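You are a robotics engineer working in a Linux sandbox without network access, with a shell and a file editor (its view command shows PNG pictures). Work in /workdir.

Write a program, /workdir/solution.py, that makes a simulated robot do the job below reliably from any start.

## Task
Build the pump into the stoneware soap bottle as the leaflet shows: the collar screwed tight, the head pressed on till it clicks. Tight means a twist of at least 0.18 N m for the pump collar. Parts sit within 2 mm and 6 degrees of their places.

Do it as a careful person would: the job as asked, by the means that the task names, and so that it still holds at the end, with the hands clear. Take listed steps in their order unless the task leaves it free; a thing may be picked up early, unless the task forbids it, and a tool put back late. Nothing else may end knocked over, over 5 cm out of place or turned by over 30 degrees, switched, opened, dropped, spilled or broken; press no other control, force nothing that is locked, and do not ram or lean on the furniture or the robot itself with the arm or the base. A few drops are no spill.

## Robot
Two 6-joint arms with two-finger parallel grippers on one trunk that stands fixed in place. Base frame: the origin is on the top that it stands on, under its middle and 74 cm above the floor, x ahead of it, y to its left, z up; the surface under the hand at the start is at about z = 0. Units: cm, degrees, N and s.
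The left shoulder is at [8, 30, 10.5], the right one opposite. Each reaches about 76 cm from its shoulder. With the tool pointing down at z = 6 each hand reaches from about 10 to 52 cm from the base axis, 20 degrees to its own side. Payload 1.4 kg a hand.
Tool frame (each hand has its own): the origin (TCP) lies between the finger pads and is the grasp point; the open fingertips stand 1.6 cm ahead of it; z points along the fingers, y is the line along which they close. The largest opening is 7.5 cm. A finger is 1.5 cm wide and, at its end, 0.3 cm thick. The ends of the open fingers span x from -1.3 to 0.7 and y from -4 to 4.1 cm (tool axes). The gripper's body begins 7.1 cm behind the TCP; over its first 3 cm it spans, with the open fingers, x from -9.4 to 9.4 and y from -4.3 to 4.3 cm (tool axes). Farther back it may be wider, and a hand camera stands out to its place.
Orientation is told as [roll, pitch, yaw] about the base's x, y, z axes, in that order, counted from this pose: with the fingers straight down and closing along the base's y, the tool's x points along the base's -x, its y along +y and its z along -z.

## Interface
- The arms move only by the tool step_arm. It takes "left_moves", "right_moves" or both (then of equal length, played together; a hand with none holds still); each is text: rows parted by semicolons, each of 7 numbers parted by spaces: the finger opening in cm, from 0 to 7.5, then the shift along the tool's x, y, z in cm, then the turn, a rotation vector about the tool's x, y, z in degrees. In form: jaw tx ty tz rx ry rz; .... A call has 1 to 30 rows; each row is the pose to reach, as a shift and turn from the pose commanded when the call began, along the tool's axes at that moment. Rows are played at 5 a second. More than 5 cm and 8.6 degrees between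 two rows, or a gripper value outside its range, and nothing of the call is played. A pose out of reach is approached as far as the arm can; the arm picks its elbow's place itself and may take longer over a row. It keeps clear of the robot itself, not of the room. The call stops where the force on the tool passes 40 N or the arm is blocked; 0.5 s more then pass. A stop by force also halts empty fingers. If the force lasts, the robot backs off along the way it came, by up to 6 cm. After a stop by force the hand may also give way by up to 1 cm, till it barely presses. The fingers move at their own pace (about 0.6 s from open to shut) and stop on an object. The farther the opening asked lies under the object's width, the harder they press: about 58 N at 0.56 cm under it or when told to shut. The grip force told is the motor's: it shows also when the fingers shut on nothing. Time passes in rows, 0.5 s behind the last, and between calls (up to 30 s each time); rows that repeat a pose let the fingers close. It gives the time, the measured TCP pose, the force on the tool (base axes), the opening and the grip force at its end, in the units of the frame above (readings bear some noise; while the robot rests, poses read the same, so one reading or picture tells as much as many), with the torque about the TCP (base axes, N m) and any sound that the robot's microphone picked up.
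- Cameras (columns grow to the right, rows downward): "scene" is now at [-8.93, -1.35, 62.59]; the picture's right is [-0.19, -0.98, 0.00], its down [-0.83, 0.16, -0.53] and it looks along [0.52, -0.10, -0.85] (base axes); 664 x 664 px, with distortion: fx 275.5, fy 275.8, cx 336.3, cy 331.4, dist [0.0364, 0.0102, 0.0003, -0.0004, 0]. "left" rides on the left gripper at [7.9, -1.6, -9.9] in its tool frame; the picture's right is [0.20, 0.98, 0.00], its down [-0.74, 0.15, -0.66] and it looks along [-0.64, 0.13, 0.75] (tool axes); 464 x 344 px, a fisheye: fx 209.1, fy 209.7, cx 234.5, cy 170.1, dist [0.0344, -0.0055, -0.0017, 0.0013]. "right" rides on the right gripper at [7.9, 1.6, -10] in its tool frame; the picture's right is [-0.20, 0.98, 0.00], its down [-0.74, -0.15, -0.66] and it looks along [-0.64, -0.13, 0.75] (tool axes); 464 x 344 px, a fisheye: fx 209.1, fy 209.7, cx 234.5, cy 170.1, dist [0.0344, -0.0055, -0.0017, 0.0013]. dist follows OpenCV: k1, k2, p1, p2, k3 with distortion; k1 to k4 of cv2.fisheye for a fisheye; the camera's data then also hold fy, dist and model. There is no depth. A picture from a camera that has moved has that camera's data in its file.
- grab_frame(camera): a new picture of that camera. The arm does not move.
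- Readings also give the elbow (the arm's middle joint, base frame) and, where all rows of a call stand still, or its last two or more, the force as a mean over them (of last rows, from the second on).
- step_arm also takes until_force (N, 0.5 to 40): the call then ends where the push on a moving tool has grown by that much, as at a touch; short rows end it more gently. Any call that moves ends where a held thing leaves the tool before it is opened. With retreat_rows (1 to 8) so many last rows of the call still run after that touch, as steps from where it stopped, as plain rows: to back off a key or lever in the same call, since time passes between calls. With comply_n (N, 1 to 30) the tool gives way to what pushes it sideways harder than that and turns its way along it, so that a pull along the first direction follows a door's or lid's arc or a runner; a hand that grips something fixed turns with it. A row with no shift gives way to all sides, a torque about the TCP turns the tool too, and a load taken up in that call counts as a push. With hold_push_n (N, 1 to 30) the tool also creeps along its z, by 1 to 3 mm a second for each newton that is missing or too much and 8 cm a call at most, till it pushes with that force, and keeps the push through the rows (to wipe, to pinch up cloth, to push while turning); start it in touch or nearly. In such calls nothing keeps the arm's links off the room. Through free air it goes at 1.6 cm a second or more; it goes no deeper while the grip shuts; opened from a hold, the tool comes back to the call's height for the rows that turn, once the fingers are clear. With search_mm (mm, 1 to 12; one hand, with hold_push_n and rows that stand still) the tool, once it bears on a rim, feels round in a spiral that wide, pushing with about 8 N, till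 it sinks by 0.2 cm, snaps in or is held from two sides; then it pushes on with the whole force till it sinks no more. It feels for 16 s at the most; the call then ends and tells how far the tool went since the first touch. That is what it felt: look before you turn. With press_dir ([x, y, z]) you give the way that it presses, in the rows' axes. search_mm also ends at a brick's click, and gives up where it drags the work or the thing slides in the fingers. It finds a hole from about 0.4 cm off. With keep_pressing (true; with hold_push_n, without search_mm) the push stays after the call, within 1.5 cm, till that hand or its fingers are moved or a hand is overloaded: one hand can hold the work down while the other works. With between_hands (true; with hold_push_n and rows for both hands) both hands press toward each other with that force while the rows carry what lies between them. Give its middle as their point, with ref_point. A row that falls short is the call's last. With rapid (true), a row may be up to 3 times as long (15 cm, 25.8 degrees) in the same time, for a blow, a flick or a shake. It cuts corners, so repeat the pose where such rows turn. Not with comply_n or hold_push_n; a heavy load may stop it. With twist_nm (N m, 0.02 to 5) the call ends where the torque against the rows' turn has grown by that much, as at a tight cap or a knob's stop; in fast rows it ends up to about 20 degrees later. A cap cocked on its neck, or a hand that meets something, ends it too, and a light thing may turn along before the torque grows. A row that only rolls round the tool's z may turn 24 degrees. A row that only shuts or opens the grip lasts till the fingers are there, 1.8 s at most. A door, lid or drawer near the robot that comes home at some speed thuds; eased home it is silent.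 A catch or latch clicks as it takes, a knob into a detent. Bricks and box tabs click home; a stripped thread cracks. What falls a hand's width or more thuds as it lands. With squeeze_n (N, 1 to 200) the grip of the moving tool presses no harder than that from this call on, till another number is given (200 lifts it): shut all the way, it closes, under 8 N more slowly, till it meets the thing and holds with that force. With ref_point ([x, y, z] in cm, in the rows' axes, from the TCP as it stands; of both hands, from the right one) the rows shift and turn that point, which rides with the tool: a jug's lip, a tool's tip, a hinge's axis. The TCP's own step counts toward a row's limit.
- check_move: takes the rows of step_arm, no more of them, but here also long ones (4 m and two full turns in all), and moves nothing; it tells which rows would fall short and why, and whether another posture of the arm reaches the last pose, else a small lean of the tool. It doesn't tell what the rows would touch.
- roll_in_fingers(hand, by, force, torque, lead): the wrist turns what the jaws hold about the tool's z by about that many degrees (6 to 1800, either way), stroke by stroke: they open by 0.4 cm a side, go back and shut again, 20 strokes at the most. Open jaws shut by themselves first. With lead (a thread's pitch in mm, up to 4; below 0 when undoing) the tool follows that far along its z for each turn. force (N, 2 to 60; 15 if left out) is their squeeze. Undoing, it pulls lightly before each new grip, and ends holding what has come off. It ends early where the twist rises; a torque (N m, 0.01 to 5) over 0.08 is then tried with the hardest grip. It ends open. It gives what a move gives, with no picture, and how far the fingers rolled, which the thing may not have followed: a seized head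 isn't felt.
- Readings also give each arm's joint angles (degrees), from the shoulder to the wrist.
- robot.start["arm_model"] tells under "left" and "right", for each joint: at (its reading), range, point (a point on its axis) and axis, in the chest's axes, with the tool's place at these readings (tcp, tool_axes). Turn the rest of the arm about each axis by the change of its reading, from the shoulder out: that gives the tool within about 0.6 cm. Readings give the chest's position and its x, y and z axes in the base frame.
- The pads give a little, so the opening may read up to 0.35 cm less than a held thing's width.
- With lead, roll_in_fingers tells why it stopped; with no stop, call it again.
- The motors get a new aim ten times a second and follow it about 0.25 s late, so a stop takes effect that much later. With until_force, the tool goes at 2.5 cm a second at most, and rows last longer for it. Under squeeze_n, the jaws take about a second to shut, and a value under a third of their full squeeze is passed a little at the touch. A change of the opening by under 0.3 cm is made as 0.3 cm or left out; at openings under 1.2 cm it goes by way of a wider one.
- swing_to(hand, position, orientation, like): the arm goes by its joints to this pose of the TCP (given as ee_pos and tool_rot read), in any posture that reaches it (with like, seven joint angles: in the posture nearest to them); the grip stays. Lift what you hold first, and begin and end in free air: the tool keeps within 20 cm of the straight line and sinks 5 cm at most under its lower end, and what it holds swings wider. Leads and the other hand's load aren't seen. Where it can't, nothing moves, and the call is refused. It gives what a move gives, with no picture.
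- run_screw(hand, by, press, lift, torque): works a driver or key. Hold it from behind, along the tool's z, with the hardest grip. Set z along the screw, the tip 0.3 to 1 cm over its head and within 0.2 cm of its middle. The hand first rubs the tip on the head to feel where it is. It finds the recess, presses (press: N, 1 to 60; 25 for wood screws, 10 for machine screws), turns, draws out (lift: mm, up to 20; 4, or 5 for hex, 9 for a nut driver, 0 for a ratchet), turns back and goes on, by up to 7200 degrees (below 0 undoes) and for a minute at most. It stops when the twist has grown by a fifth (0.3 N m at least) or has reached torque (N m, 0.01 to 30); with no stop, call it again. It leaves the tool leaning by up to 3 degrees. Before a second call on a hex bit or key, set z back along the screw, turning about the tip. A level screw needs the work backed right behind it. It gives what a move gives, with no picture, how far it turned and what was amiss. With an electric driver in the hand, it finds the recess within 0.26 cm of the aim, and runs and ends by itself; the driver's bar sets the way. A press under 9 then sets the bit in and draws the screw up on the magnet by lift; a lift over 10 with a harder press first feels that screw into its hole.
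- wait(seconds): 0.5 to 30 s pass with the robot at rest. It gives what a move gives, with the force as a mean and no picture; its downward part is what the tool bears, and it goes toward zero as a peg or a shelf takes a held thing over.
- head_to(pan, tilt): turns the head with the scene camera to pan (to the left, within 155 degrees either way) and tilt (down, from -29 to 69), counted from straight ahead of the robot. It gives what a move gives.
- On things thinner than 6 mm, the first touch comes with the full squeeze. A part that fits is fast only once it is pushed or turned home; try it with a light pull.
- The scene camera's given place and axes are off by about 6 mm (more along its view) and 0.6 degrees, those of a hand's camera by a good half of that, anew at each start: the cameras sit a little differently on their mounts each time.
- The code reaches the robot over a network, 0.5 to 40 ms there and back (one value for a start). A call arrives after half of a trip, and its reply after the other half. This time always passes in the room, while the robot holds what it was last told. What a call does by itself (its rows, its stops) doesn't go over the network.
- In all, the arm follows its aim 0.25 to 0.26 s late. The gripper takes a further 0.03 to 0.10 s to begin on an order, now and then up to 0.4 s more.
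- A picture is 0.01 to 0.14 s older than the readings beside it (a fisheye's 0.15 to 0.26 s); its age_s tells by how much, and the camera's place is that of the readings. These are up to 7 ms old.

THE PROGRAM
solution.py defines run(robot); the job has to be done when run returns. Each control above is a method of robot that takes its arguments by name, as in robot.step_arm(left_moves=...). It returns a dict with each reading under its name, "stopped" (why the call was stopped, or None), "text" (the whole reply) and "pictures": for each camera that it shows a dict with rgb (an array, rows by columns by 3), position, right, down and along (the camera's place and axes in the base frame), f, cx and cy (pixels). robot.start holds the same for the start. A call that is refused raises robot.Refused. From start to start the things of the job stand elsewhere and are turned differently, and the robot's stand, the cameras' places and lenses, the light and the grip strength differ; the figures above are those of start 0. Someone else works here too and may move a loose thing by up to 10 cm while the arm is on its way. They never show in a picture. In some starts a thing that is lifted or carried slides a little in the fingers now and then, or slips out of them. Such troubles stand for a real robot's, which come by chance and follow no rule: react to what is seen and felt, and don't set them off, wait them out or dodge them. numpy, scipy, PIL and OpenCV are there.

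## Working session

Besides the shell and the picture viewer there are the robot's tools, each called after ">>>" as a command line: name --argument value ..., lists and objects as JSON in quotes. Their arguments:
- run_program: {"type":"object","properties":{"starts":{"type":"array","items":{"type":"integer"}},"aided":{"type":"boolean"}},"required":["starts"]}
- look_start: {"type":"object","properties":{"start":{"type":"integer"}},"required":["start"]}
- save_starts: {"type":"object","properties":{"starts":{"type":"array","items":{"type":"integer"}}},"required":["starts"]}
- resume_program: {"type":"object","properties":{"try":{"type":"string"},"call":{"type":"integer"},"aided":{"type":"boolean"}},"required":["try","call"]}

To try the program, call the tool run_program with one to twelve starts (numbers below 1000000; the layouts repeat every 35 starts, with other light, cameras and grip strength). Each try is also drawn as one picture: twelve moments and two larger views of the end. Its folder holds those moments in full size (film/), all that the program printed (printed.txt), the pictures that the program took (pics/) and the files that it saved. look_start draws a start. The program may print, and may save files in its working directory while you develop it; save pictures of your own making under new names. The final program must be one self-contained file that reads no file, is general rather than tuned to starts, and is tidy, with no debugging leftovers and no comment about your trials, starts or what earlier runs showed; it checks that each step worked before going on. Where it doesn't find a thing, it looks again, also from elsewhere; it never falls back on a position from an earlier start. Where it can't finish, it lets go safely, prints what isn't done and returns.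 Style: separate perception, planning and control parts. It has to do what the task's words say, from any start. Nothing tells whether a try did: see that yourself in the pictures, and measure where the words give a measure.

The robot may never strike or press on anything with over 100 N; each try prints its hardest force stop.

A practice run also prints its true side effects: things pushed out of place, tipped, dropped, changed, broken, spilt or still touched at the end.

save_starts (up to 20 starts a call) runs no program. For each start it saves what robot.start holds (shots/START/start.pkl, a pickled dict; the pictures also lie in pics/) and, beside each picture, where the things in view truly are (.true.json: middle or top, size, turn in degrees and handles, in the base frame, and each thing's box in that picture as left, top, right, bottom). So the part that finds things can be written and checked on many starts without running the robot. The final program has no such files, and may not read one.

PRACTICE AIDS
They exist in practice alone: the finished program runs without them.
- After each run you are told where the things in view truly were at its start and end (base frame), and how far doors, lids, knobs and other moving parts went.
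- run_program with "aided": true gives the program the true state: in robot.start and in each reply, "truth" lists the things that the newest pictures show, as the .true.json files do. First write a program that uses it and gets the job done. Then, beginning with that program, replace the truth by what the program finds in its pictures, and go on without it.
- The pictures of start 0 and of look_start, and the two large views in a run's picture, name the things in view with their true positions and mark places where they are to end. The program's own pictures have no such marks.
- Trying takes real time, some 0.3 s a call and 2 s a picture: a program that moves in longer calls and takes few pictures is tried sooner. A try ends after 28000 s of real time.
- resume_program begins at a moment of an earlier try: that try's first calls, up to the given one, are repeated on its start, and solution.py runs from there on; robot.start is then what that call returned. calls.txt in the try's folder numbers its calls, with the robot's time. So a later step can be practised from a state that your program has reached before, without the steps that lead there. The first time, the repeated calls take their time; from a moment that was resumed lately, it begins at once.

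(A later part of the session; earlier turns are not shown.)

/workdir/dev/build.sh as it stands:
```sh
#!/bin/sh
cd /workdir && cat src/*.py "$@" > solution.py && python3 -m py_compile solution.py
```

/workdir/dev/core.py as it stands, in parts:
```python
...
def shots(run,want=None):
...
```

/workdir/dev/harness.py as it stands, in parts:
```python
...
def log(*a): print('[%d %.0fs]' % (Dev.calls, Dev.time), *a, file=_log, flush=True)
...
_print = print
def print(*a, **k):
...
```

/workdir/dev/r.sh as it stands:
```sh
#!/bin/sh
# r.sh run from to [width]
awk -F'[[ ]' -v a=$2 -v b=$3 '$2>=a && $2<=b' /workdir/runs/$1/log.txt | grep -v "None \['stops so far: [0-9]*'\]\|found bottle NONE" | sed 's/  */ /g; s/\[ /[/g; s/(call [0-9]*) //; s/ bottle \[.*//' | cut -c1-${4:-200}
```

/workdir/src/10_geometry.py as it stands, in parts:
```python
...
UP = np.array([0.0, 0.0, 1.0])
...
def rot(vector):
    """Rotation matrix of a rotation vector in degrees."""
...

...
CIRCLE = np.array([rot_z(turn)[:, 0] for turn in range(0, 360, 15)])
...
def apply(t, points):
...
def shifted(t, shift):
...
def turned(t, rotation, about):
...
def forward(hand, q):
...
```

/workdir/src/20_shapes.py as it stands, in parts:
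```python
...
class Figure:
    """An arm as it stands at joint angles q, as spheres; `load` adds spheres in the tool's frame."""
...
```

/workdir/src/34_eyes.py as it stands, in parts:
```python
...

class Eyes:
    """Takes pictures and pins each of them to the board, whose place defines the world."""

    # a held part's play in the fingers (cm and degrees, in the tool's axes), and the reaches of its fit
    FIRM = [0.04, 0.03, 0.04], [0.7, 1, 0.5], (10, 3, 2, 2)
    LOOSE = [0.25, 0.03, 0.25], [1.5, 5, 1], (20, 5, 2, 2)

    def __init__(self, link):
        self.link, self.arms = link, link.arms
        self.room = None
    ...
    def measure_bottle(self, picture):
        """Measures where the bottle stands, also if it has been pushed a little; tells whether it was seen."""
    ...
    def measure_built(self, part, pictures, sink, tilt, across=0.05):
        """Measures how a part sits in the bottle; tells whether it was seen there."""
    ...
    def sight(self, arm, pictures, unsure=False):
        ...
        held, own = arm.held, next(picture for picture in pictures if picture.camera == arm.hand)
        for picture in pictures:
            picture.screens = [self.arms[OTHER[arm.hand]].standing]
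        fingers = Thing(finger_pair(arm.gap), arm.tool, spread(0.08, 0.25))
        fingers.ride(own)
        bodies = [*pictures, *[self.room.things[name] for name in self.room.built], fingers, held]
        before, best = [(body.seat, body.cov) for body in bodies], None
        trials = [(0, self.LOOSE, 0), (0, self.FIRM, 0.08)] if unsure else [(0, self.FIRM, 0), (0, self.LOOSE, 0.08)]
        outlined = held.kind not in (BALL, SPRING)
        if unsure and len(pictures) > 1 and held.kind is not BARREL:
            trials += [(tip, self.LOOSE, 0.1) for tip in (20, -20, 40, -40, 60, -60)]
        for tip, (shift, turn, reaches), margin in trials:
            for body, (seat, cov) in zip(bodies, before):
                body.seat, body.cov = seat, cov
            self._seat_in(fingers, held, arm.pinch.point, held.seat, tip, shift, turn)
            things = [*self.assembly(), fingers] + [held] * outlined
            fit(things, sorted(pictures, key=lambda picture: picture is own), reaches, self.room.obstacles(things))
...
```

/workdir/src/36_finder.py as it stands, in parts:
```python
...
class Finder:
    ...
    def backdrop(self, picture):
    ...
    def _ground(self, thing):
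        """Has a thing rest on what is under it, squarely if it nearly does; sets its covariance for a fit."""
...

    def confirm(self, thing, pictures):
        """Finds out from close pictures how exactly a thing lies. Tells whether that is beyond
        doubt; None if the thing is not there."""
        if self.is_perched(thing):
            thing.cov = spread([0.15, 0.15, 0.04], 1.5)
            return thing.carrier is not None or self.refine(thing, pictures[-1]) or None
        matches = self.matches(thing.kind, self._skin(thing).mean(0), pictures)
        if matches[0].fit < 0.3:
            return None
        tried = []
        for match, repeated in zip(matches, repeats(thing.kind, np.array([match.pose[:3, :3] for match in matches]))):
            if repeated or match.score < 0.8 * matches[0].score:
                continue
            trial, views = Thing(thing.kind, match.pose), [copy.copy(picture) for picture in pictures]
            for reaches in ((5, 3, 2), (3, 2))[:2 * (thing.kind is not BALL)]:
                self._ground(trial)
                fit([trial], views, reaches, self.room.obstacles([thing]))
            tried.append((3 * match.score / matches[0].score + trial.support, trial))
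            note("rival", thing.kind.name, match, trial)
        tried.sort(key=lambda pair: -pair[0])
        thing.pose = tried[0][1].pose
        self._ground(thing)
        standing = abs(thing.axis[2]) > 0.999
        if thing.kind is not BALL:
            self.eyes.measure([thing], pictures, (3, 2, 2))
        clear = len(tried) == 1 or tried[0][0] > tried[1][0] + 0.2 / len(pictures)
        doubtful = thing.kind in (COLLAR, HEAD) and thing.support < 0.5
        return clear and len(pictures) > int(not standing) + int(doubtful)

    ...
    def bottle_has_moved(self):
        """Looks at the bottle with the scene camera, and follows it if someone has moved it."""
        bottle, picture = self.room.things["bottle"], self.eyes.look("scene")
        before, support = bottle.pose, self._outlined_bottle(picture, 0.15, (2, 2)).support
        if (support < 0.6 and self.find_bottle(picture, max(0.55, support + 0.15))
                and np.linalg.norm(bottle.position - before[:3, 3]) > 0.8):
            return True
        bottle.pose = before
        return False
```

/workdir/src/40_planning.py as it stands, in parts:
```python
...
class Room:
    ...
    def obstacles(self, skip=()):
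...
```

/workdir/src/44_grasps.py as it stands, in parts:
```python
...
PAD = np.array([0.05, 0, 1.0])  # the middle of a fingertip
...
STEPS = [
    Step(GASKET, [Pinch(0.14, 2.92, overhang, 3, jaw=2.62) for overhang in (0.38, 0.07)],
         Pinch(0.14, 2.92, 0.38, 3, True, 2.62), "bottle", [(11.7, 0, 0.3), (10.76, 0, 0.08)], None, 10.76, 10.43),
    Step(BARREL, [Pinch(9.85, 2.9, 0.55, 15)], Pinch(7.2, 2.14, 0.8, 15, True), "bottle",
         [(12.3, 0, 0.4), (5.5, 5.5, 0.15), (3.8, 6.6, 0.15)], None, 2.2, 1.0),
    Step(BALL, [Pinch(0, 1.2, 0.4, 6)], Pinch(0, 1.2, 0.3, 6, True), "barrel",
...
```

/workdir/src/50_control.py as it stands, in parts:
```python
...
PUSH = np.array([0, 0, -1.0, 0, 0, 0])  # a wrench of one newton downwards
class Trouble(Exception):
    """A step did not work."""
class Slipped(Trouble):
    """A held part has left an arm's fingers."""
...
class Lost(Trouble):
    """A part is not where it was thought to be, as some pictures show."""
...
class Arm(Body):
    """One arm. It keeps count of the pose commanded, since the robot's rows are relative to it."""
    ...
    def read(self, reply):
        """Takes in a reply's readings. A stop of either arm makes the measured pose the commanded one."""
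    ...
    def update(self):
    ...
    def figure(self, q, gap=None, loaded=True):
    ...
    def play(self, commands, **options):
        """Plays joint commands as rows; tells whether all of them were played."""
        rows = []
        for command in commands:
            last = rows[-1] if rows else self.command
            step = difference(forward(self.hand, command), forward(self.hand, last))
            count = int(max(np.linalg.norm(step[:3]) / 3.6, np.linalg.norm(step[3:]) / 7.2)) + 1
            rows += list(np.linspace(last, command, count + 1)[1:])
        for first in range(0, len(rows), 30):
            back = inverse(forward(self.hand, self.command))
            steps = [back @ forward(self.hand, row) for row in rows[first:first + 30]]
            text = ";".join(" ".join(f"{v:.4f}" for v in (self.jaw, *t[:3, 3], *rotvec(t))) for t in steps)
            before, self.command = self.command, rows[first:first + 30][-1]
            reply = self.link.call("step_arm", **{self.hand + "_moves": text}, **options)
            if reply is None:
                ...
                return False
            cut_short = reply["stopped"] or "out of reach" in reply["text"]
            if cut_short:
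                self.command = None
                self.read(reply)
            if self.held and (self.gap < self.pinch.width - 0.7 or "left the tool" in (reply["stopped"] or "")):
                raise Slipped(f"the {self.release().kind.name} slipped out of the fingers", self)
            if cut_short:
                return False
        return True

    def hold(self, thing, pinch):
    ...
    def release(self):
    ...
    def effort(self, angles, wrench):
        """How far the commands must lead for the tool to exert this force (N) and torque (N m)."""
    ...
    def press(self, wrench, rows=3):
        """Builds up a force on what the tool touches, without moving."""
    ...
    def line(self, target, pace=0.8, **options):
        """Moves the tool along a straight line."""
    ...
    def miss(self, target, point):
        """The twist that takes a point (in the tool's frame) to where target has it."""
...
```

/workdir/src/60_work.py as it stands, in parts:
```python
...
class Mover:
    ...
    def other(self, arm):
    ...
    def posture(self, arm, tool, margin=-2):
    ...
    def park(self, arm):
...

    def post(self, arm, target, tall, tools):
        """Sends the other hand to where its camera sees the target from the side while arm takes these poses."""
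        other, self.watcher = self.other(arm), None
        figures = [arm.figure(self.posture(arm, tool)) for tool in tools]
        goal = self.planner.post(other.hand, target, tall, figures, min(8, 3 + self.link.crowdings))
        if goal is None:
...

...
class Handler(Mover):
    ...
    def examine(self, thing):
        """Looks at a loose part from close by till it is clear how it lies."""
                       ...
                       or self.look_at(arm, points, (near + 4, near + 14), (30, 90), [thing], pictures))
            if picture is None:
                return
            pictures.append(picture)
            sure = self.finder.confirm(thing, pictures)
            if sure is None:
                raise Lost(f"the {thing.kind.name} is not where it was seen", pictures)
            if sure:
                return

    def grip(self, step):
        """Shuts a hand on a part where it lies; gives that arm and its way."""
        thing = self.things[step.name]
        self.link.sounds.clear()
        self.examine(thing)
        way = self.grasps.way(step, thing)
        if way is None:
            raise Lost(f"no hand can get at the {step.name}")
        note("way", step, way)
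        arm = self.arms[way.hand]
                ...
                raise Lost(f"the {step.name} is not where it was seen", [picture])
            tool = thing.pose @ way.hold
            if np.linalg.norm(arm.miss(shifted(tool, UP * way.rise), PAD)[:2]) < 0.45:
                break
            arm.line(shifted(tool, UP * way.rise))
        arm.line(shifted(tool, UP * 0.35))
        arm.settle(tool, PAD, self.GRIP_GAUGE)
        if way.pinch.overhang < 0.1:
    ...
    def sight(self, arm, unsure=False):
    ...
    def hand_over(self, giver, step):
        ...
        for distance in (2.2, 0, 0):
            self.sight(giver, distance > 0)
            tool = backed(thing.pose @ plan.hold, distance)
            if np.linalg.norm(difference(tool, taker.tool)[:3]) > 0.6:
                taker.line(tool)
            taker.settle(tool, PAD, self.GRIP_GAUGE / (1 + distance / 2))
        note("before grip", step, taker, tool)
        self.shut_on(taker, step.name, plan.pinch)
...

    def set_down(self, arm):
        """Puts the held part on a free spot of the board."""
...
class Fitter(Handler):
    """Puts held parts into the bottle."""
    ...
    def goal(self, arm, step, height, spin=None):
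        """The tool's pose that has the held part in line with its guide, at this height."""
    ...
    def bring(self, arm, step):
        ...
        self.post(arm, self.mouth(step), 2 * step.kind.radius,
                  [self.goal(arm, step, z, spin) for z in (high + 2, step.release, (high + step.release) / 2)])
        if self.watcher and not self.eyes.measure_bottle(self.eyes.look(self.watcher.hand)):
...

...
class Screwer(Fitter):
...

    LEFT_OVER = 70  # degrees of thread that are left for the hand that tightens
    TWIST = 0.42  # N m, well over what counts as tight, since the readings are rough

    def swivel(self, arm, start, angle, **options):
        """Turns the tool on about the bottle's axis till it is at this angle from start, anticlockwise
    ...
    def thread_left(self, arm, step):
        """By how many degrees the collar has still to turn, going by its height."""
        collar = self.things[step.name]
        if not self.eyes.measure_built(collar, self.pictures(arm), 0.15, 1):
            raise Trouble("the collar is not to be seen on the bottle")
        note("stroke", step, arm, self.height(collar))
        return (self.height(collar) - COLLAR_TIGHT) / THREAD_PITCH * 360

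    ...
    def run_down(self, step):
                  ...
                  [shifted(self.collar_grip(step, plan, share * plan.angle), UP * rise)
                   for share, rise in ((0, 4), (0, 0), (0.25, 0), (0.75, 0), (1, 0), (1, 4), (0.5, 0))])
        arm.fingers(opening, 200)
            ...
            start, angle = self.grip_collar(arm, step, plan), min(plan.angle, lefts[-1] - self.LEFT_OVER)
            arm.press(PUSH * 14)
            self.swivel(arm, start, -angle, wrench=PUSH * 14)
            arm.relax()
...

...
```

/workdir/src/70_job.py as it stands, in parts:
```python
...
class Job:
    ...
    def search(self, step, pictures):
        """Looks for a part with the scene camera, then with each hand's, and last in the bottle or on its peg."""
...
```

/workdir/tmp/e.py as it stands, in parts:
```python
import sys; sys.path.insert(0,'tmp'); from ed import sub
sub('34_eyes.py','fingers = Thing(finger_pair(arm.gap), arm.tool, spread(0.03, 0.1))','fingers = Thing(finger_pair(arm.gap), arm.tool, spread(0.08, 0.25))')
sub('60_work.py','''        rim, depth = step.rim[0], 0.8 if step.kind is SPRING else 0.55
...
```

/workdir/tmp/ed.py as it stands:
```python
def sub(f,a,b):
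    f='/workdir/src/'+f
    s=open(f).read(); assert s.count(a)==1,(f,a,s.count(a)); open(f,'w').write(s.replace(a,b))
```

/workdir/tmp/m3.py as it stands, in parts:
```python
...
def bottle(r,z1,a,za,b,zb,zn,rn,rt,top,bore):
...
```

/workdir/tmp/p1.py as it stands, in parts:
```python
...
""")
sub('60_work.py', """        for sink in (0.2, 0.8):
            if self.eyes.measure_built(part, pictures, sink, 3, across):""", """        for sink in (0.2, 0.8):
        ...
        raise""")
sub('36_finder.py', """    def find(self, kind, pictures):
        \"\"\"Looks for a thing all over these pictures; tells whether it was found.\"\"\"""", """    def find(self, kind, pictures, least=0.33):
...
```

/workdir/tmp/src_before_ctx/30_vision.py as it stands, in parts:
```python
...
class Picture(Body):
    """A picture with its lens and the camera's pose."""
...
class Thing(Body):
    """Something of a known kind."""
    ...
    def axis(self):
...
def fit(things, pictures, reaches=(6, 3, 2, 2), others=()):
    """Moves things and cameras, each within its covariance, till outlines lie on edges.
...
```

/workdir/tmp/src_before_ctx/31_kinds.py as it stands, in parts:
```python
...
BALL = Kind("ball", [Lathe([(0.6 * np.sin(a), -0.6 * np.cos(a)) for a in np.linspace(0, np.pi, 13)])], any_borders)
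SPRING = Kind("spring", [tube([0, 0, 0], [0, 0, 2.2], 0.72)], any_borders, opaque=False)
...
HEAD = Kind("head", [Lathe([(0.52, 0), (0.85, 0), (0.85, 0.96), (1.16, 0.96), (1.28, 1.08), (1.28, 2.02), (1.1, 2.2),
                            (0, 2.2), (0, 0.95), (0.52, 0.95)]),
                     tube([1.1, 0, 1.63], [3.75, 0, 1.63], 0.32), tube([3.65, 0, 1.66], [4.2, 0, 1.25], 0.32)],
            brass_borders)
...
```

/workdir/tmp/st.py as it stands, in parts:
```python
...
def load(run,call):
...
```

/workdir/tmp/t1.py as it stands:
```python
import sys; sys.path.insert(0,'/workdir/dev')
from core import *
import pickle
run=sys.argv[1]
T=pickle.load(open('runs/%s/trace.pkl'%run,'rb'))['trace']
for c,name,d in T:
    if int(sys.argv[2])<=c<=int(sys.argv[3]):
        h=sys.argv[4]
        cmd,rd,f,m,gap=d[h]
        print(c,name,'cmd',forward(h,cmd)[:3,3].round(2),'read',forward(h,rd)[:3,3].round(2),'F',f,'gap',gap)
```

```bash
cd /workdir && python3 - <<'EOF'
import glob,re
import numpy as np
for f in sorted(glob.glob('runs/02[45]_*/log.txt')+glob.glob('runs/03[35]_*/log.txt')):
    L=[l for l in open(f) if 'gate barrel' in l]
    out=[]
    for l in L:
        v=[float(x) for x in re.search(r'off \[([^\]]*)\]',l).group(1).split()]
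        m=re.search(r'origin \[([^\]]*)\] tilt (\d+)',l)
        z=float(m.group(1).split()[2])
        if z<5.2: out.append('%.1f(%.2f,t%s)'%(z,np.hypot(*v[:2]),m.group(2)))
    print(f.split('/')[1][2:].replace('_start','/'),' '.join(out), end=' | ')
print()
# supports of held parts
import collections
S=collections.defaultdict(list)
for f in sorted(glob.glob('runs/02[45]_*/log.txt')+glob.glob('runs/03[35]_*/log.txt')):
    L=open(f).read().split('\n')
    for i,l in enumerate(L):
        if '] handover' in l:
            for k in range(i-1,i-4,-1):
                m=re.search(r'\| (\w+) ([\d.]+)/(\d+) t[\d.]+ err \[([^\]]*)\][^|]*$',L[k])
                if m: S[m.group(1)].append('%s(%.1f)'%(m.group(2),np.linalg.norm([float(x) for x in m.group(4).split()]))); break
for k,v in S.items(): print(k,' '.join(sorted(v)))
EOF
```

```text
4/16 4.9(0.14,t1) 4.9(0.15,t1) 3.7(0.05,t1) | 4/18 3.9(0.01,t2) | 4/21 3.8(0.07,t1) | 4/23 4.9(0.07,t2) 4.9(0.16,t3) 3.9(0.03,t1) | 4/24 4.5(0.35,t2) 3.5(0.10,t1) | 4/33 4.0(0.08,t1) | 4/34 4.9(0.02,t2) 3.7(0.11,t0) | 4/48 4.9(0.18,t3) 4.5(0.08,t2) 3.5(0.04,t1) | 4/54 4.9(0.16,t2) 4.9(0.14,t3) 3.9(0.05,t3) 3.8(0.05,t0) | 4/66 3.8(0.11,t0) | 5/1 4.2(0.04,t1) 3.8(0.04,t0) | 5/10 3.9(0.04,t0) | 5/11 4.9(0.17,t3) 4.9(0.20,t3) 3.7(0.05,t1) | 5/14  | 5/17 3.9(0.07,t1) | 5/26 4.1(0.05,t1) 3.7(0.06,t1) | 5/27 4.8(0.12,t3) 3.7(0.16,t1) | 5/28 4.0(0.06,t2) 3.8(0.08,t2) | 5/4 5.0(0.01,t2) 3.6(0.05,t0) | 5/5 3.8(0.05,t3) | 5/6 4.0(0.05,t1) | 5/9 3.9(0.04,t1) | 3/29 3.9(0.08,t1) | 3/30 4.5(0.07,t1) 3.9(0.05,t0) | 3/32 4.3(0.09,t1) 3.8(0.16,t1) | 3/38 3.8(0.06,t1) | 3/45 4.8(0.11,t4) 3.8(0.08,t3) | 3/49 3.8(0.10,t0) | 3/50 4.2(0.04,t1) 3.9(0.08,t1) | 3/51 4.9(0.21,t2) 2.9(0.06,t2) 3.9(0.05,t1) | 3/53 5.1(0.12,t1) 4.1(0.09,t0) 3.8(0.08,t1) | 3/56 4.9(0.05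,t3) 3.6(0.08,t2) | 3/58 4.8(0.03,t4) 3.7(0.05,t2) | 3/59 3.8(0.09,t0) | 5/108 4.9(0.06,t2) 3.7(0.02,t0) | 5/118 4.8(0.08,t2) 3.7(0.05,t0) | 5/123 5.0(0.06,t3) 5.0(0.16,t3) 4.8(0.14,t3) 3.8(0.07,t3) | 5/127 5.0(0.08,t0) 3.9(0.05,t0) | 5/129 3.6(0.06,t1) | 5/134 5.1(0.07,t1) 4.9(0.13,t1) 3.6(0.01,t1) | 5/135 5.0(0.16,t3) 4.8(0.11,t6) 5.1(0.23,t1) 3.3(0.12,t1) 3.8(0.01,t2) | 5/138 4.9(0.19,t3) 4.5(0.08,t2) 3.6(0.01,t1) | 
collar 0.83(0.1)
head 0.00(20.6) 0.29(0.5) 0.46(0.1) 0.60(0.1) 0.62(0.3) 0.65(0.0) 0.68(0.2) 0.69(0.1) 0.70(0.2) 0.70(0.2)
barrel 0.75(0.2) 0.77(0.1) 0.78(0.1) 0.80(0.1) 0.80(0.2)
spring 0.57(0.1)
```

```bash
cd /workdir && sh dev/r.sh 035_start123 570 589 220 | sed 's/| bottle [^|]*//'; cat tmp/v1.py | head -40; Z=x python3 - <<'EOF'
import pickle,cv2,numpy as np
S=pickle.load(open('/workdir/runs/035_start123/shots.pkl','rb'))
ids=[i for i,s in enumerate(S) if 572<=s['call']<=604 and s['camera']!='scene']
print([(i,S[i]['call'],S[i]['camera']) for i in ids])
ims=[cv2.imdecode(S[i]['png'],1) for i in ids][:6]
while len(ims)<6: ims.append(ims[0]*0)
cv2.imwrite('/workdir/tmp/o.png',np.vstack([np.hstack(ims[:3]),np.hstack(ims[3:])]))
EOF
```

```text
[571 877s] measured #69 pics [187, 188] | piston 0.71/67 t0.5 err [0.12 0.01 -0.01] | collar 0.70/258 t0.3 err [0.04 0.02 0.01]
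[571 877s] stroke collar [9.24] lag [0.35 -0.99 0.56 0.81 -0.85 0.43] TRUE collar origin [0. 0. 9.23] tilt 0 yaw 123.0
[571 877s] CHECKPOINT head 571
[577 893s] rival head score 6.78 fit 0.76 t0 -> t5 support 0.68
[577 893s] rival head score 5.49 fit 0.75 t150 -> t155 support 0.48
[577 893s] measured #70 pics [191] | head 0.69/118 t6.2 err [0.11 -0.14 -0.01] T6
[580 900s] rival head score 13.27 fit 0.76 t12 -> t16 support 0.60
[580 900s] rival head score 11.02 fit 0.69 t94 -> t101 support 0.31
[580 900s] measured #71 pics [191, 193] | head 0.53/230 t19.5 err [0.21 -0.06 0.18] T6
[580 900s] WAY head cost 4.1 right 0 lean 23 open 3.3600000000000003 cpu 94
[584 908s] measured #72 pics [195] | head 0.19/128 t19.1 err [0.19 -0.06 0.18] T6
[584 908s] fill head 0.82004946 0.8358685
[588 914s] before grip head pad off [-0.01 0.02 -0.02] gap 3.34 q [7. -16. 52. 43. -23. 107.] lag [0.01 0.59 0.03 -0.14 0.31 0.09]
[589 917s] gripped head pad off [-0.01 0.02 -0.02] gap 2.66 q [7. -16. 52. 43. -23. 107.] lag [0.01 0.59 0.03 -0.14 0.31 0.09]
import sys; sys.path.insert(0,'/workdir/dev')
from core import *
ims=fitview(sys.argv[1],[int(k) for k in sys.argv[3:]],half=float(sys.argv[2]),px=420)
cv2.imwrite('tmp/o.png',mont(ims,4) if 0 else np.vstack([np.hstack((ims+[ims[0]*0]*3)[i:i+4] if len(ims)>2 else ims) for i in range(0,len(ims),4)]))
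[(191, 577, 'right'), (193, 580, 'right'), (195, 584, 'right'), (197, 594, 'left'), (199, 599, 'left'), (200, 600, 'right'), (201, 604, 'right')]
```

View /workdir/tmp/o.png

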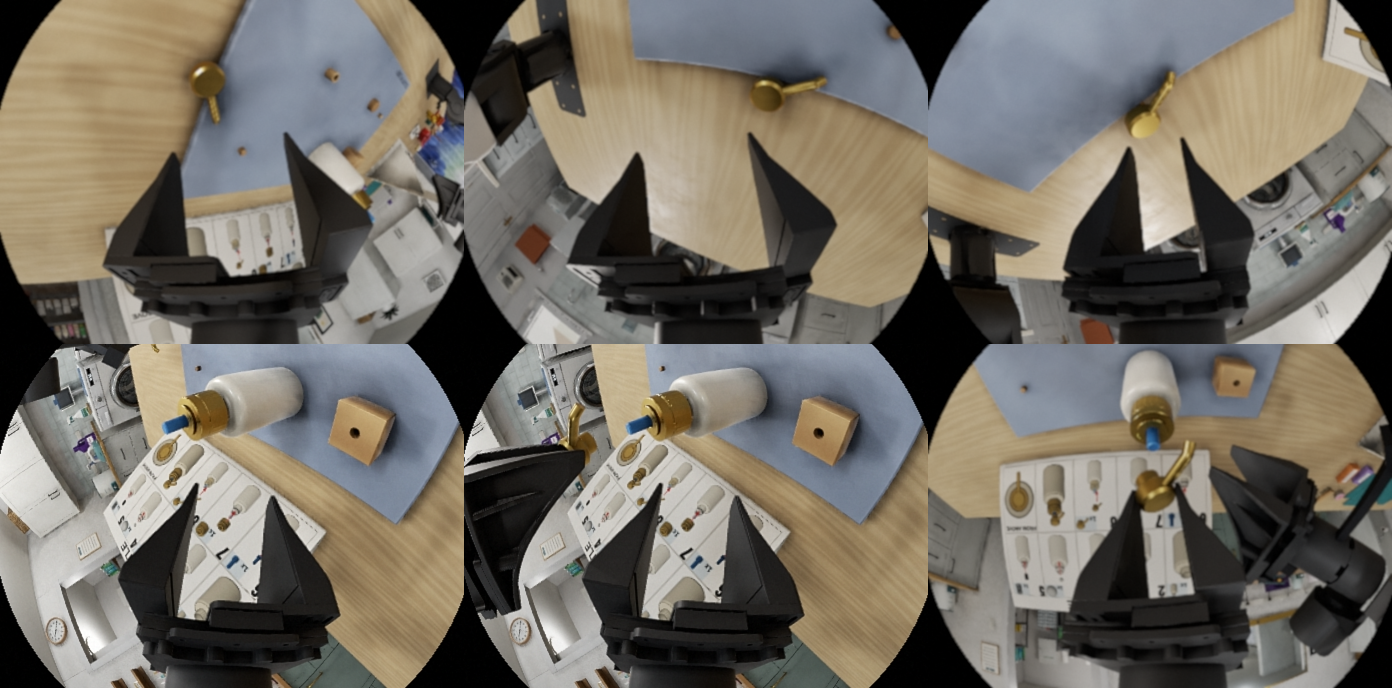

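```bash
cd /workdir && python3 - <<'EOF'
import glob,re,collections
import numpy as np
S=collections.defaultdict(list)
for f in sorted(glob.glob('runs/02[45]_*/log.txt')+glob.glob('runs/03[35]_*/log.txt')):
    L=open(f).read().split('\n')
    for i,l in enumerate(L):
        if '] fill ' in l and 'ball' not in l:
            m=re.search(r'\| (\w+) ([\d.]+)/(\d+) t([\d.]+) err \[([^\]]*)\]( T\d+)?\s*$',L[i-1])
            if m and float(l.split()[-2])>0.4:
                T=float(m.group(6)[2:]) if m.group(6) else 0
                t=float(m.group(4)); d=min(abs(t-T),abs(180-t-T))
                S[m.group(1)].append((float(m.group(2)),d,np.linalg.norm([float(x) for x in m.group(5).split()])))
for k,v in S.items():
    v.sort(); print(k,len(v),' '.join('%.2f(%.0f°,%.1f)'%x for x in v[:9]),'... median %.2f'%v[len(v)//2][0], '| bad:', ' '.join('%.2f(%.0f°,%.1f)'%x for x in v[9:] if x[1]>5 or x[2]>0.45))
EOF
```

```text
gasket 87 0.58(1°,0.1) 0.61(1°,0.1) 0.64(0°,0.1) 0.64(1°,0.1) 0.64(1°,0.2) 0.65(0°,0.2) 0.65(1°,0.1) 0.67(0°,0.2) 0.68(1°,0.2) ... median 0.76 | bad: 
barrel 45 0.72(0°,0.1) 0.73(0°,0.1) 0.73(1°,0.1) 0.76(0°,0.0) 0.76(1°,0.1) 0.78(0°,0.2) 0.79(0°,0.1) 0.80(0°,0.1) 0.80(0°,0.1) ... median 0.89 | bad: 
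spring 44 0.24(0°,0.1) 0.34(0°,0.0) 0.37(0°,0.2) 0.39(0°,0.2) 0.41(0°,0.2) 0.41(0°,0.3) 0.43(0°,0.1) 0.47(0°,0.1) 0.49(0°,0.1) ... median 0.59 | bad: 
piston 41 0.67(0°,0.1) 0.69(0°,0.1) 0.69(0°,0.1) 0.70(0°,0.1) 0.73(0°,0.1) 0.75(0°,0.1) 0.77(0°,0.2) 0.78(0°,0.1) 0.78(0°,0.0) ... median 0.86 | bad: 
collar 40 0.41(0°,0.1) 0.46(0°,0.0) 0.47(0°,0.1) 0.49(0°,0.1) 0.49(1°,0.1) 0.52(0°,0.2) 0.53(2°,0.1) 0.55(0°,0.1) 0.57(1°,0.2) ... median 0.70 | bad: 
head 35 0.19(13°,0.3) 0.23(11°,0.6) 0.45(0°,0.2) 0.49(0°,0.4) 0.54(0°,0.1) 0.55(1°,0.0) 0.55(1°,0.1) 0.59(7°,0.2) 0.60(0°,0.1) ... median 0.66 | bad: 0.63(15°,0.2)
```

```bash
cd /workdir && cat tmp/st.py; sed -n 1,60p dev/core.py | cut -c1-220; grep -n "def fit" -B2 -A75 src/30_vision.py
```

```text
import sys,pickle,glob,os
os.makedirs('/tmp/w',exist_ok=True);os.chdir('/tmp/w')
for f in sorted(glob.glob('/workdir/src/*.py'))+['/workdir/dev/harness.py']: exec(compile(open(f).read(),f,'exec'))
class R: start={}
def load(run,call):
    return restore(R,'/workdir/runs/%s/state_%d.pkl'%(run,call))
def fits(run): return pickle.load(open('/workdir/runs/%s/trace.pkl'%run,'rb'))['fits']
import glob,pickle,sys,time,os
for f in sorted(glob.glob('/workdir/src/*.py')): exec(compile(open(f).read(),f,'exec'))
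np.set_printoptions(precision=2,suppress=True,linewidth=200)
sys.path.insert(0,'/workdir/dev')
from mont import mont
from scipy.spatial.transform import Rotation as _Rot
def old_frames(path):
    L=pickle.load(open(path,'rb'));out=[];T={}
    for n,kw,d in L:
        for t in d.get('truth',[]): T[t['name']]=t
        if n=='grab_frame':
            h=kw['camera'];p=Picture(d['pictures'][h]);p.hand=h;p.truth=dict(T);p.tag=d.get('tag');s=d['state']
            p.qs={a:backward(a,pose(s[a+'_ee_pos'],_Rot.from_euler('xyz',s[a+'_tool_rot'],degrees=True).as_matrix()@TOOL_DOWN)) for a in SIDE}
            p.lags={a:backward(a,pose(*d['cmd'][a]))-p.qs[a] for a in SIDE};p.gaps={a:s[a+'_finger_gap'] for a in SIDE}
            out.append(p)
    return out
def true_board(T):
    B=T['blue work board'];return Thing(BOARD,pose([*B['centre'][:2],0],rot_z(B['yaw']+90)),spread(0,0))
def dots(im,uv,s,col=(0,255,0),r=10):
    for u in uv:
        if np.abs(u).max()<5000: cv2.circle(im,tuple(np.round(((u+.5)*s-.5)*16).astype(int)),r,col,-1,cv2.LINE_AA,4)
def big(p,s,gamma=1.): return cv2.resize((255*(p.rgb[...,::-1]/255)**gamma).astype(np.uint8),None,fx=s,fy=s,interpolation=cv2.INTER_CUBIC)
def rect(p,tgt,half,px=400,up=(0,0,1.),plane=None,gamma=1.):
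    d=unit(np.array(tgt)-p.eye)
    if plane is None: r=unit(np.cross(d,up));u=np.cross(r,d)
    else: r,u=map(np.array,plane)
    s=(np.arange(px)+.5)/px*2-1
    uv=p.project(tgt+half*(s[None,:,None]*r-s[:,None,None]*u)).astype(np.float32)
    im=cv2.remap((255*(p.rgb[...,::-1]/255)**gamma).astype(np.uint8),uv[...,0],uv[...,1],cv2.INTER_CUBIC)
    n=np.cross(r,u)
    def to(X):
        v=X-p.eye;Y=p.eye+v*(((tgt-p.eye)@n)/(v@n))[:,None]-tgt
        return (np.stack([Y@r,-Y@u],1)/half+1)/2*px-.5
    return im,to
NAMES = {'bottle': 'stoneware bottle', 'gasket': 'neck gasket', 'barrel': 'pump barrel', 'ball': 'valve ball', 'spring': 'pump spring',
         'piston': 'pump piston', 'collar': 'pump collar', 'head': 'pump head'}
KINDS = {k.name: k for k in (BOTTLE, GASKET, BARREL, BALL, SPRING, PISTON, COLLAR, HEAD)}
def rundir(r):
    return r if '/' in str(r) else sorted(glob.glob('/workdir/runs/%s'%r) or glob.glob('/workdir/runs/%s*'%r))[-1]
def shots(run,want=None):
    out=[]
    for i,s in enumerate(pickle.load(open(rundir(run)+'/shots.pkl','rb'))):
        if want and not want(i,s): continue
        d=dict(s['data'],rgb=cv2.imdecode(s['png'],1)[...,::-1]);p=Picture(d);p.raw=d;p.given=p.pose;p.pose,p.cov=s['pose'],s['cov'];p.s=s;p.camera=s['camera'];p.tag=s['tag'];p.index=i
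        p.screens=[Figure(h,a['base'],a['angles'],a['gap']) for h,a in s['arms'].items()]
        if p.camera!='scene': p.tool=p.pose@inverse(s['arms'][p.camera]['mount'])
        p.board=Thing(BOARD,s['board'],spread(0,0));p.truth=s['truth'];out.append(p)
    return out
def to_world(p):
    B=p.truth['blue work board'];return p.board.pose@inverse(pose([*B['centre'][:2],0],rot_z(B['yaw']+90)))
def true_centre(p,name): return apply(to_world(p),p.truth[NAMES[name]]['centre'])
def edges_drawn(p,things,s=2,reach=2,gamma=.9):
    im=big(p,s,gamma)
    for t in things:
        X,N=t.outline(p,[o for o in things if o is not t and o.kind.opaque]);off,cl=find_edges(p,t.kind,X,N,reach);uv=p.project(X);ok=(abs(off)<.9)&(cl>.3)
        dots(im,uv[ok],s,(0,255,0),16);dots(im,uv[~ok&(cl>.3)],s,(0,0,255),16);dots(im,uv[cl<=.3],s,(0,255,255),12)
    return im
def label(im,t): cv2.putText(im,str(t),(4,16),0,.55,(0,0,0),4);return cv2.putText(im,str(t),(4,16),0,.55,(0,255,255),1)
class FakeLink:
    def __init__(s,p):
215-
216-
217:def fit(things, pictures, reaches=(6, 3, 2, 2), others=()):
218-    """Moves things and cameras, each within its covariance, till outlines lie on edges.
219-    Each thing is told its `support`: the share of its outline that was found."""
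220-    bodies = sorted([*things, *pictures], key=lambda body: len(body.carriers()))
221-    seats = [body.seat for body in bodies]
222-    prior = block_diag(*[np.linalg.inv(body.cov + 1e-10 * np.eye(6)) for body in bodies])
223-    for thing in things:
224-        thing.points = thing.support = 0
225-    for reach in reaches:
226-        outlines = [Edges(thing, picture, reach, bodies,
227-                          [other for other in (*things, *others) if other is not thing and other.kind.opaque])
228-                    for thing in things for picture in pictures]
229-        outlines = [edges for edges in outlines if len(edges.points)]
230-        if not outlines:
231-            return
232-        if reach > 3:
233-            (matches, step), widths = search(outlines, prior), [1.5, 1.2, 1.0, 1.0]
234-        else:
235-            matches, step = [edges.nearest(0, reach) for edges in outlines], np.zeros(len(prior))
236-            widths = np.array([1.0, 0.6, 0.4, 0.3, 0.3]) * reach
237-        offsets, clear = np.hstack(matches)
238-        rates = np.vstack([edges.rates for edges in outlines])
239-        away = np.concatenate([difference(body.pose, body.pose @ inverse(body.seat) @ seat)
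240-                               for body, seat in zip(bodies, seats)])
241-        for width in widths:
242-            weighted = rates.T * weigh(clear, offsets - rates @ step, width)
243-            information = weighted @ rates + prior
244-            step = np.linalg.solve(information, weighted @ offsets - prior @ away)
245-        for body, twist in zip(bodies, step.reshape(-1, 6)):
246-            body.pose = moved(body.pose, twist)
247-    cov = np.linalg.inv(information)
248-    for i, body in enumerate(bodies):
249-        body.cov = cov[6 * i:6 * i + 6, 6 * i:6 * i + 6]
250-    found = (np.abs(offsets - rates @ step) < 0.9) & (clear > 0.3)
251-    for thing in things:
252-        own = np.concatenate([np.full(len(edges.points), edges.thing is thing) for edges in outlines])
253-        thing.points, thing.support = own.sum(), found[own].sum() / (own.sum() + 3)
```

```bash
cd /workdir && cat > tmp/p2.py <<'EOF'
import sys; sys.path.insert(0,'tmp')
from ed import sub
# several starts for the outline fit of a part that lies at a slant
sub('36_finder.py', """    def confirm(self, thing, pictures):""", """    def _outlined(self, thing, at, pictures):
        \"\"\"A copy of a thing, fitted to its edges from this pose; and from some beside it, if it lies at a slant.\"\"\"
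        trials, middle = [], apply(at, thing.kind.middle)
        for way in (0 * UP, *CIRCLE[::6]):
            trial, views = Thing(thing.kind, turned(at, rot(8 * way), middle)), [copy.copy(picture) for picture in pictures]
            for reaches in ((5, 3, 2), (3, 2))[:2 * (thing.kind is not BALL)]:
                self._ground(trial)
                fit([trial], views, reaches, self.room.obstacles([thing]))
            trials.append(trial)
            if thing.kind in (BALL, SPRING) or abs(trial.axis[2]) > 0.999 or trial.support > 0.7:
                break
        return max(trials, key=lambda trial: trial.support)

    def confirm(self, thing, pictures):""")
sub('36_finder.py', """            trial, views = Thing(thing.kind, match.pose), [copy.copy(picture) for picture in pictures]
            for reaches in ((5, 3, 2), (3, 2))[:2 * (thing.kind is not BALL)]:
                self._ground(trial)
                fit([trial], views, reaches, self.room.obstacles([thing]))
            tried.append""", """            trial = self._outlined(thing, match.pose, pictures)
            tried.append""")
EOF
python3 tmp/p2.py; grep -n "^CIRCLE" src/*.py; cat > tmp/c1.py <<'EOF'
import sys
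exec(open('/workdir/tmp/st.py').read())
def pics(run, ids, job):
    S=pickle.load(open('/workdir/runs/%s/shots.pkl'%run,'rb')); out=[]
    for i in ids:
        s=S[i]; p=Picture(dict(s['data'],rgb=cv2.imdecode(s['png'],1)[...,::-1])); p.pose,p.cov,p.camera,p.index=s['pose'],s['cov'],s['camera'],i
        p.screens=[Figure(h,a['base'],a['angles'],a['gap']) for h,a in s['arms'].items()]; p.bottles=[]; out.append(p)
    return out
def log(*a): _print(*a)
if __name__=='__main__':
    run,call,name=sys.argv[1],int(sys.argv[2]),sys.argv[3]
    job=load(run,call); t=job.room.things[name]; p0=t.pose
    job.finder.backdrop(pics(run,[2],job)[0])
    for ids in sys.argv[4:]:
        t.pose=p0; t0=time.time()
        _print(job.finder.confirm(t,pics(run,[int(i) for i in ids.split(',')],job)), '%.1fs'%(time.time()-t0))
EOF
python3 tmp/c1.py 035_start123 571 head 191 191,193 191,193 191,193,195
```

```text
src/10_geometry.py:57:CIRCLE = np.array([rot_z(turn)[:, 0] for turn in range(0, 360, 15)])
restored 877.3 None
  rival head score 6.78 fit 0.76 t0 -> t7 support 0.69
  rival head score 5.49 fit 0.75 t150 -> t154 support 0.56
  measured #0 pics [191] | head 0.70/117 t7.1 err [ 0.11 -0.11 -0.05] T6
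False 1.4s
  rival head score 13.00 fit 0.73 t18 -> t12 support 0.60
  rival head score 10.55 fit 0.65 t33 -> t25 support 0.54
  measured #1 pics [191, 193] | head 0.59/223 t12.2 err [ 0.13  0.   -0.04] T6
True 2.2s
  rival head score 12.70 fit 0.71 t7 -> t10 support 0.60
  rival head score 10.73 fit 0.72 t155 -> t156 support 0.44
  rival head score 10.44 fit 0.65 t84 -> t78 support 0.25
  rival head score 10.37 fit 0.65 t36 -> t31 support 0.50
  measured #2 pics [191, 193] | head 0.59/223 t11.1 err [ 0.14 -0.01 -0.06] T6
True 3.4s
  rival head score 18.40 fit 0.75 t4 -> t8 support 0.60
  rival head score 16.39 fit 0.68 t25 -> t28 support 0.47
  rival head score 15.97 fit 0.74 t151 -> t153 support 0.39
  rival head score 15.45 fit 0.68 t91 -> t78 support 0.34
  rival head score 15.01 fit 0.65 t83 -> t80 support 0.21
  measured #3 pics [191, 193, 195] | head 0.57/361 t9.5 err [ 0.1  -0.03 -0.1 ] T6
True 6.0s
```

```bash
cd /workdir && cat > tmp/p3.py <<'EOF'
import sys; sys.path.insert(0,'tmp')
from ed import sub
W='60_work.py'
sub(W, """        \"\"\"Looks at a loose part from close by till it is clear how it lies.\"\"\"""", """        \"\"\"Looks at a loose part from close by till it is clear how it lies; gives the pictures.\"\"\"""")
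sub(W, """            if picture is None:
                return
            pictures.append(picture)
            sure = self.finder.confirm(thing, pictures)
            if sure is None:
                raise Lost(f"the {thing.kind.name} is not where it was seen", pictures)
            if sure:
                return

    def grip(self, step):
        \"\"\"Shuts a hand on a part where it lies; gives that arm and its way.\"\"\"
        thing = self.things[step.name]
        self.link.sounds.clear()
        self.examine(thing)
        way = self.grasps.way(step, thing)
""", """            if picture is None:
                break
            pictures.append(picture)
            if self.confirm(thing, pictures):
                break
        return pictures

    def confirm(self, thing, pictures):
        sure = self.finder.confirm(thing, pictures)
        if sure is None:
            raise Lost(f"the {thing.kind.name} is not where it was seen", pictures)
        return sure

    def approach(self, step):
        \"\"\"Brings an open hand over a part; gives the way to take it, and a last picture of it.\"\"\"
        thing = self.things[step.name]
        way = self.grasps.way(step, thing)
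""")
sub(W, """            tool = thing.pose @ way.hold
            if np.linalg.norm(arm.miss(shifted(tool, UP * way.rise), PAD)[:2]) < 0.45:
                break
            arm.line(shifted(tool, UP * way.rise))
        arm.line(shifted(tool, UP * 0.35))
""", """            hover = shifted(thing.pose @ way.hold, UP * way.rise)
            if np.linalg.norm(arm.miss(hover, PAD)[:2]) < 0.45:
                break
            arm.line(hover)
        return way, picture

    def grip(self, step):
        \"\"\"Shuts a hand on a part where it lies; gives that arm and its way.\"\"\"
        thing = self.things[step.name]
        self.link.sounds.clear()
        pictures = self.examine(thing)
        way, picture = self.approach(step)
        if is_doubtful(thing):
            self.confirm(thing, [*pictures, picture])
            way, _ = self.approach(step)
        arm, tool = self.arms[way.hand], thing.pose @ way.hold
        arm.line(shifted(tool, UP * 0.35))
""")
sub(W, """            self.sight(giver, distance > 0)
            tool = backed""", """            self.sight(giver, distance > 0)
            if distance and is_doubtful(thing):
                self.park(taker)
                self.set_down(giver)
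                raise Trouble(f"it is not clear how the {step.name} is held")
            tool = backed""")
sub('34_eyes.py', """class Eyes:
""", """def is_outlined(kind):
    \"\"\"The ball and the spring mirror what is round them, so their outlines tell little.\"\"\"
    return kind not in (BALL, SPRING)


def is_doubtful(thing):
    return is_outlined(thing.kind) and thing.support < 0.36


class Eyes:
""")
sub('34_eyes.py', "outlined = held.kind not in (BALL, SPRING)", "outlined = is_outlined(held.kind)")
sub('36_finder.py', "if thing.kind in (BALL, SPRING) or abs(trial", "if not is_outlined(thing.kind) or abs(trial")
sub('36_finder.py', "and np.linalg.norm(bottle.position - before[:3, 3]) > 0.8):", "and np.linalg.norm(bottle.position - before[:3, 3]) > 1.3):")
sub(W, """        collar = self.things[step.name]
        if not self.eyes.measure_built(collar, self.pictures(arm), 0.15, 1):
            raise Trouble("the collar is not to be seen on the bottle")
""", """        collar, pictures = self.things[step.name], self.pictures(arm)
        if not self.eyes.measure_built(collar, pictures, 0.15, 1):
            self.eyes.measure_bottle(pictures[0])
            raise Trouble("the collar is not to be seen on the bottle")
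""")
# the watcher also keeps clear of where a pressing arm is aimed
sub(W, """    def post(self, arm, target, tall, tools):
        \"\"\"Sends the other hand to where its camera sees the target from the side while arm takes these poses.\"\"\"
        other, self.watcher = self.other(arm), None
        figures = [arm.figure(self.posture(arm, tool)) for tool in tools]
""", """    def post(self, arm, target, tall, tools, push):
        \"\"\"Sends the other hand to where its camera sees the target from the side while arm takes these poses.
        It also keeps clear of where that arm is aimed when it pushes down with so many newtons.\"\"\"
        other, self.watcher = self.other(arm), None
        postures = [self.posture(arm, tool) for tool in tools]
        figures = [arm.figure(q + arm.effort(q, PUSH * force)) for force in {push, 0} - {0} for q in postures[1:]]
        figures += [arm.figure(q) for q in postures]
""".replace("for force in {push, 0} - {0} for q in postures[1:]]", "for q in postures[1:] if push]").replace("PUSH * force", "PUSH * push"))
sub(W, """                  [self.goal(arm, step, z, spin) for z in (high + 2, step.release, (high + step.release) / 2)])""",
"""                  [self.goal(arm, step, z, spin) for z in (high + 2, step.release, (high + step.release) / 2)],
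                  25 * (step.kind is HEAD))""")
sub(W, """(0.75, 0), (1, 0), (1, 4), (0.5, 0))])""", """(0.75, 0), (1, 0), (1, 4), (0.5, 0))], self.BEARING)""")
sub(W, """            arm.press(PUSH * 14)
            self.swivel(arm, start, -angle, wrench=PUSH * 14)""", """            arm.press(PUSH * self.BEARING)
            self.swivel(arm, start, -angle, wrench=PUSH * self.BEARING)""")
sub(W, """    TWIST = 0.42""", """    BEARING = 14  # N on the collar that keep the bottle from turning along
    TWIST = 0.42""")
C='50_control.py'
sub(C, """            before, self.command = self.command, rows[first:first + 30][-1]
""", """            before, lag, self.command = self.command, self.lag, rows[first:first + 30][-1]
""")
sub(C, """            cut_short = reply["stopped"] or "out of reach" in reply["text"]
            if cut_short:
                self.command = None
                self.read(reply)
            if self.held and (self.gap < self.pinch.width - 0.7 or "left the tool" in (reply["stopped"] or "")):
                raise Slipped(f"the {self.release().kind.name} slipped out of the fingers", self)
            if cut_short:
                return False
        return True
""", """            fell_short = "out of reach" in reply["text"] and not reply["stopped"]
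            if fell_short:
                self.command, self.counted = self.reading + lag, False
                self.update()
            for arm in self.link.arms.values():
                arm.check_grip(reply["stopped"] or "")
            if fell_short or reply["stopped"]:
                return False
        return True

    def check_grip(self, stop):
        if self.held and (self.gap < self.pinch.width - 0.7 or "left the tool" in stop):
            raise Slipped(f"the {self.release().kind.name} slipped out of the fingers", self)
""")
EOF
python3 tmp/p3.py && sh dev/build.sh dev/harness.py; grep -h "left the tool" runs/0[23]*/log.txt | sed 's/the commanded.*//; s/^\[[0-9]* [0-9]*s\] NOTE step_arm//' | sort | uniq -c; grep -h "out of reach" runs/0[23]*/log.txt | sed 's/.*(row/row/' | cut -c1-110 | sort | uniq -c | head -20; python3 tmp/t1.py 035_start123 625 629 left;  python3 tmp/t1.py 035_start123 625 629 right
```

```text
      1  stopped in row 1 (right hand): the held thing left the tool; 
      1  stopped in row 10 (right hand): the held thing left the tool; 
      1  stopped in row 12 (right hand): the held thing left the tool; 
      1  stopped in row 2 (left hand): the held thing left the tool; 
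      1  stopped in row 22 (left hand): the held thing left the tool; 
      1  stopped in row 6 (right hand): the held thing left the tool; 
      2  stopped in row 7 (left hand): the held thing left the tool; 
      2  stopped in row 7 (right hand): the held thing left the tool; 
      2  stopped in row 8 (right hand): the held thing left the tool; 
      1 row 1: the arm can't take that pose from this posture; short by 0.0 cm and 4.0 degrees)", 'stops so far: 1']
      1 row 1: the arm would meet the other arm; short by 0.5 cm and 1.0 degrees)']
      1 row 1: the arm would meet the other arm; short by 1.1 cm and 3.0 degrees)']
      1 row 1: the arm would meet the other arm; short by 1.2 cm and 3.0 degrees)']
      1 row 1: the arm would meet the other arm; short by 1.5 cm and 2.0 degrees)']
      4 row 1: the arm would meet the other arm; short by 1.7 cm and 2.0 degrees)']
      1 row 1: the arm would meet the other arm; short by 1.7 cm and 3.0 degrees)']
      1 row 1: the arm would meet the other arm; short by 1.7 cm and 4.0 degrees)']
      1 row 1: the arm would meet the other arm; short by 2.0 cm and 3.0 degrees)']
      1 row 2: the arm would meet the other arm; short by 3.3 cm and 5.0 degrees)']
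      1 row 3: the arm would meet the other arm; short by 0.4 cm and 1.0 degrees)', 'heard: snap']
      1 row 3: the arm would meet the other arm; short by 0.5 cm and 0.0 degrees)']
      1 row 3: the arm would meet the other arm; short by 0.6 cm and 1.0 degrees)']
      1 row 4: the arm would meet the other arm; short by 1.1 cm and 0.0 degrees)']
      1 row 5: the arm would meet the other arm; short by 0.6 cm and 0.0 degrees)']
      1 row 8: the arm would meet the other arm; short by 0.8 cm and 6.0 degrees)']
626 step_arm cmd [37.8  11.82 18.82] read [37.9  11.95 18.52] F [0.3 0.3 0.4] gap 1.56
627 step_arm cmd [37.9  11.95 18.52] read [37.9  11.95 18.52] F [0.  0.7 0. ] gap 0.19
628 step_arm cmd [37.9  11.95 18.52] read [37.92 11.96 18.51] F [-1.  -0.2  0.2] gap 0.0
629 wait cmd [37.9  11.95 18.52] read [37.92 11.96 18.51] F [-0.3  1.  -1.2] gap 0.0
626 step_arm cmd [36.04  8.63 22.63] read [36.25  8.6  21.73] F [ 0.3  1.3 -0.1] gap 2.66
627 step_arm cmd [36.21  8.61 21.75] read [36.21  8.61 21.75] F [0.3 0.3 0.1] gap 3.46
628 step_arm cmd [34.52  4.58 23.38] read [35.1   5.13 23.39] F [1.9 1.9 0.5] gap 3.46
629 wait cmd [34.52  4.58 23.38] read [35.08  5.12 23.36] F [2.5 1.1 0.7] gap 3.46
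```

```bash
cd /workdir && python3 - <<'EOF'
import glob,re,pickle,sys
sys.path.insert(0,'dev')
exec(open('src/10_geometry.py').read())
for f in sorted(glob.glob('runs/0[0-3]*/log.txt')):
    L=open(f).read().split('\n')
    for i,l in enumerate(L):
        if 'left the tool' in l:
            c=int(l[1:].split()[0]); g=[x for x in L[:i] if '] gripped' in x]
            h='left' if '(left hand)' in l else 'right'
            try:
                T=pickle.load(open(f.replace('log.txt','trace.pkl'),'rb'))['trace']; z=[forward(h,t[2][h][1])[:3,3].round(0) for t in T if t[0]==c]
            except Exception as e: z=None
            print(f.split('/')[1], 'call',c, 'after', g[-1][:32] if g else '', re.search(r'row \d+',l).group(0), z, 'thud' in l)
EOF
```

```text
016_start20 call 40 after [34 74s] gripped gasket pad off  row 8 [array([33., 25., 21.])] True
018_start8 call 628 after  row 21 [array([35., -2., 11.])] False
020_start8 call 94 after [90 155s] gripped barrel pad off row 22 [array([28., 29., 18.])] True
021_start0 call 491 after [490 702s] gripped collar pad of row 7 [array([ 37., -20.,   8.])] False
021_start2 call 522 after [516 888s] gripped head pad off  row 12 [array([ 33., -17.,  14.])] True
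021_start2 call 550 after [546 945s] gripped head pad off  row 7 [array([ 37., -15.,  14.])] False
021_start22 call 274 after [188 325s] gripped spring pad of row 6 [array([ 30., -26.,  21.])] True
021_start7 call 2709 after [300 493s] gripped collar pad of row 1 [array([42.,  4., 11.])] False
023_start33 call 96 after [95 164s] gripped barrel pad off row 7 [array([27., 23.,  7.])] False
024_start16 call 283 after [277 429s] gripped collar pad of row 8 [array([ 33., -26.,  15.])] False
033_start29 call 94 after [93 154s] gripped barrel pad off row 8 None False
033_start29 call 129 after [124 206s] gripped barrel pad of row 10 None True
034_start51 call 611 after [610 1092s] gripped head pad off row 7 [array([43., 13.,  8.])] False
035_start123 call 627 after [626 986s] gripped head pad off  row 2 [array([38., 12., 19.])] True
```

```bash
cd /workdir && cat > dev/f1.py <<'EOF'

# practice only: drops each listed part once on its way to the bottle
DROPS = {'gasket': 0.6, 'barrel': 0.0, 'ball': 0.75, 'spring': 0.9, 'piston': 0.9}
_rng = np.random.default_rng(int(time.time() * 1000) % 100000 + os.getpid())
_todo = {n for n, p in DROPS.items() if _rng.uniform() < p}
_follow = Arm.follow
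def follow(self, path, pace=2.5, hold=1, **kw):
    if self.held is not None and self.held.kind.name in _todo and pace == 2.8:
        name = self.held.kind.name; _todo.discard(name)
        share = _rng.uniform(0.02, 0.8); mid = self.angles + share * (path[0] - self.angles)
        _follow(self, [mid], pace, 0)
        self.jaw = self.pinch.width + 1; part = self.release()
        self.play([self.command] * 3)
        log('DROPPED', name, part.position); self.jaw = 0.0 if name != 'gasket' else 2.62; self.play([self.command] * 3)
        raise Slipped(f"the {name} slipped out of the fingers", self)
    return _follow(self, path, pace, hold, **kw)
Arm.follow = follow
del STEPS[5:]
Fitter.on_stem = lambda self, thing: False
EOF
sh dev/build.sh dev/harness.py dev/f1.py
```

```text
(no output)
```

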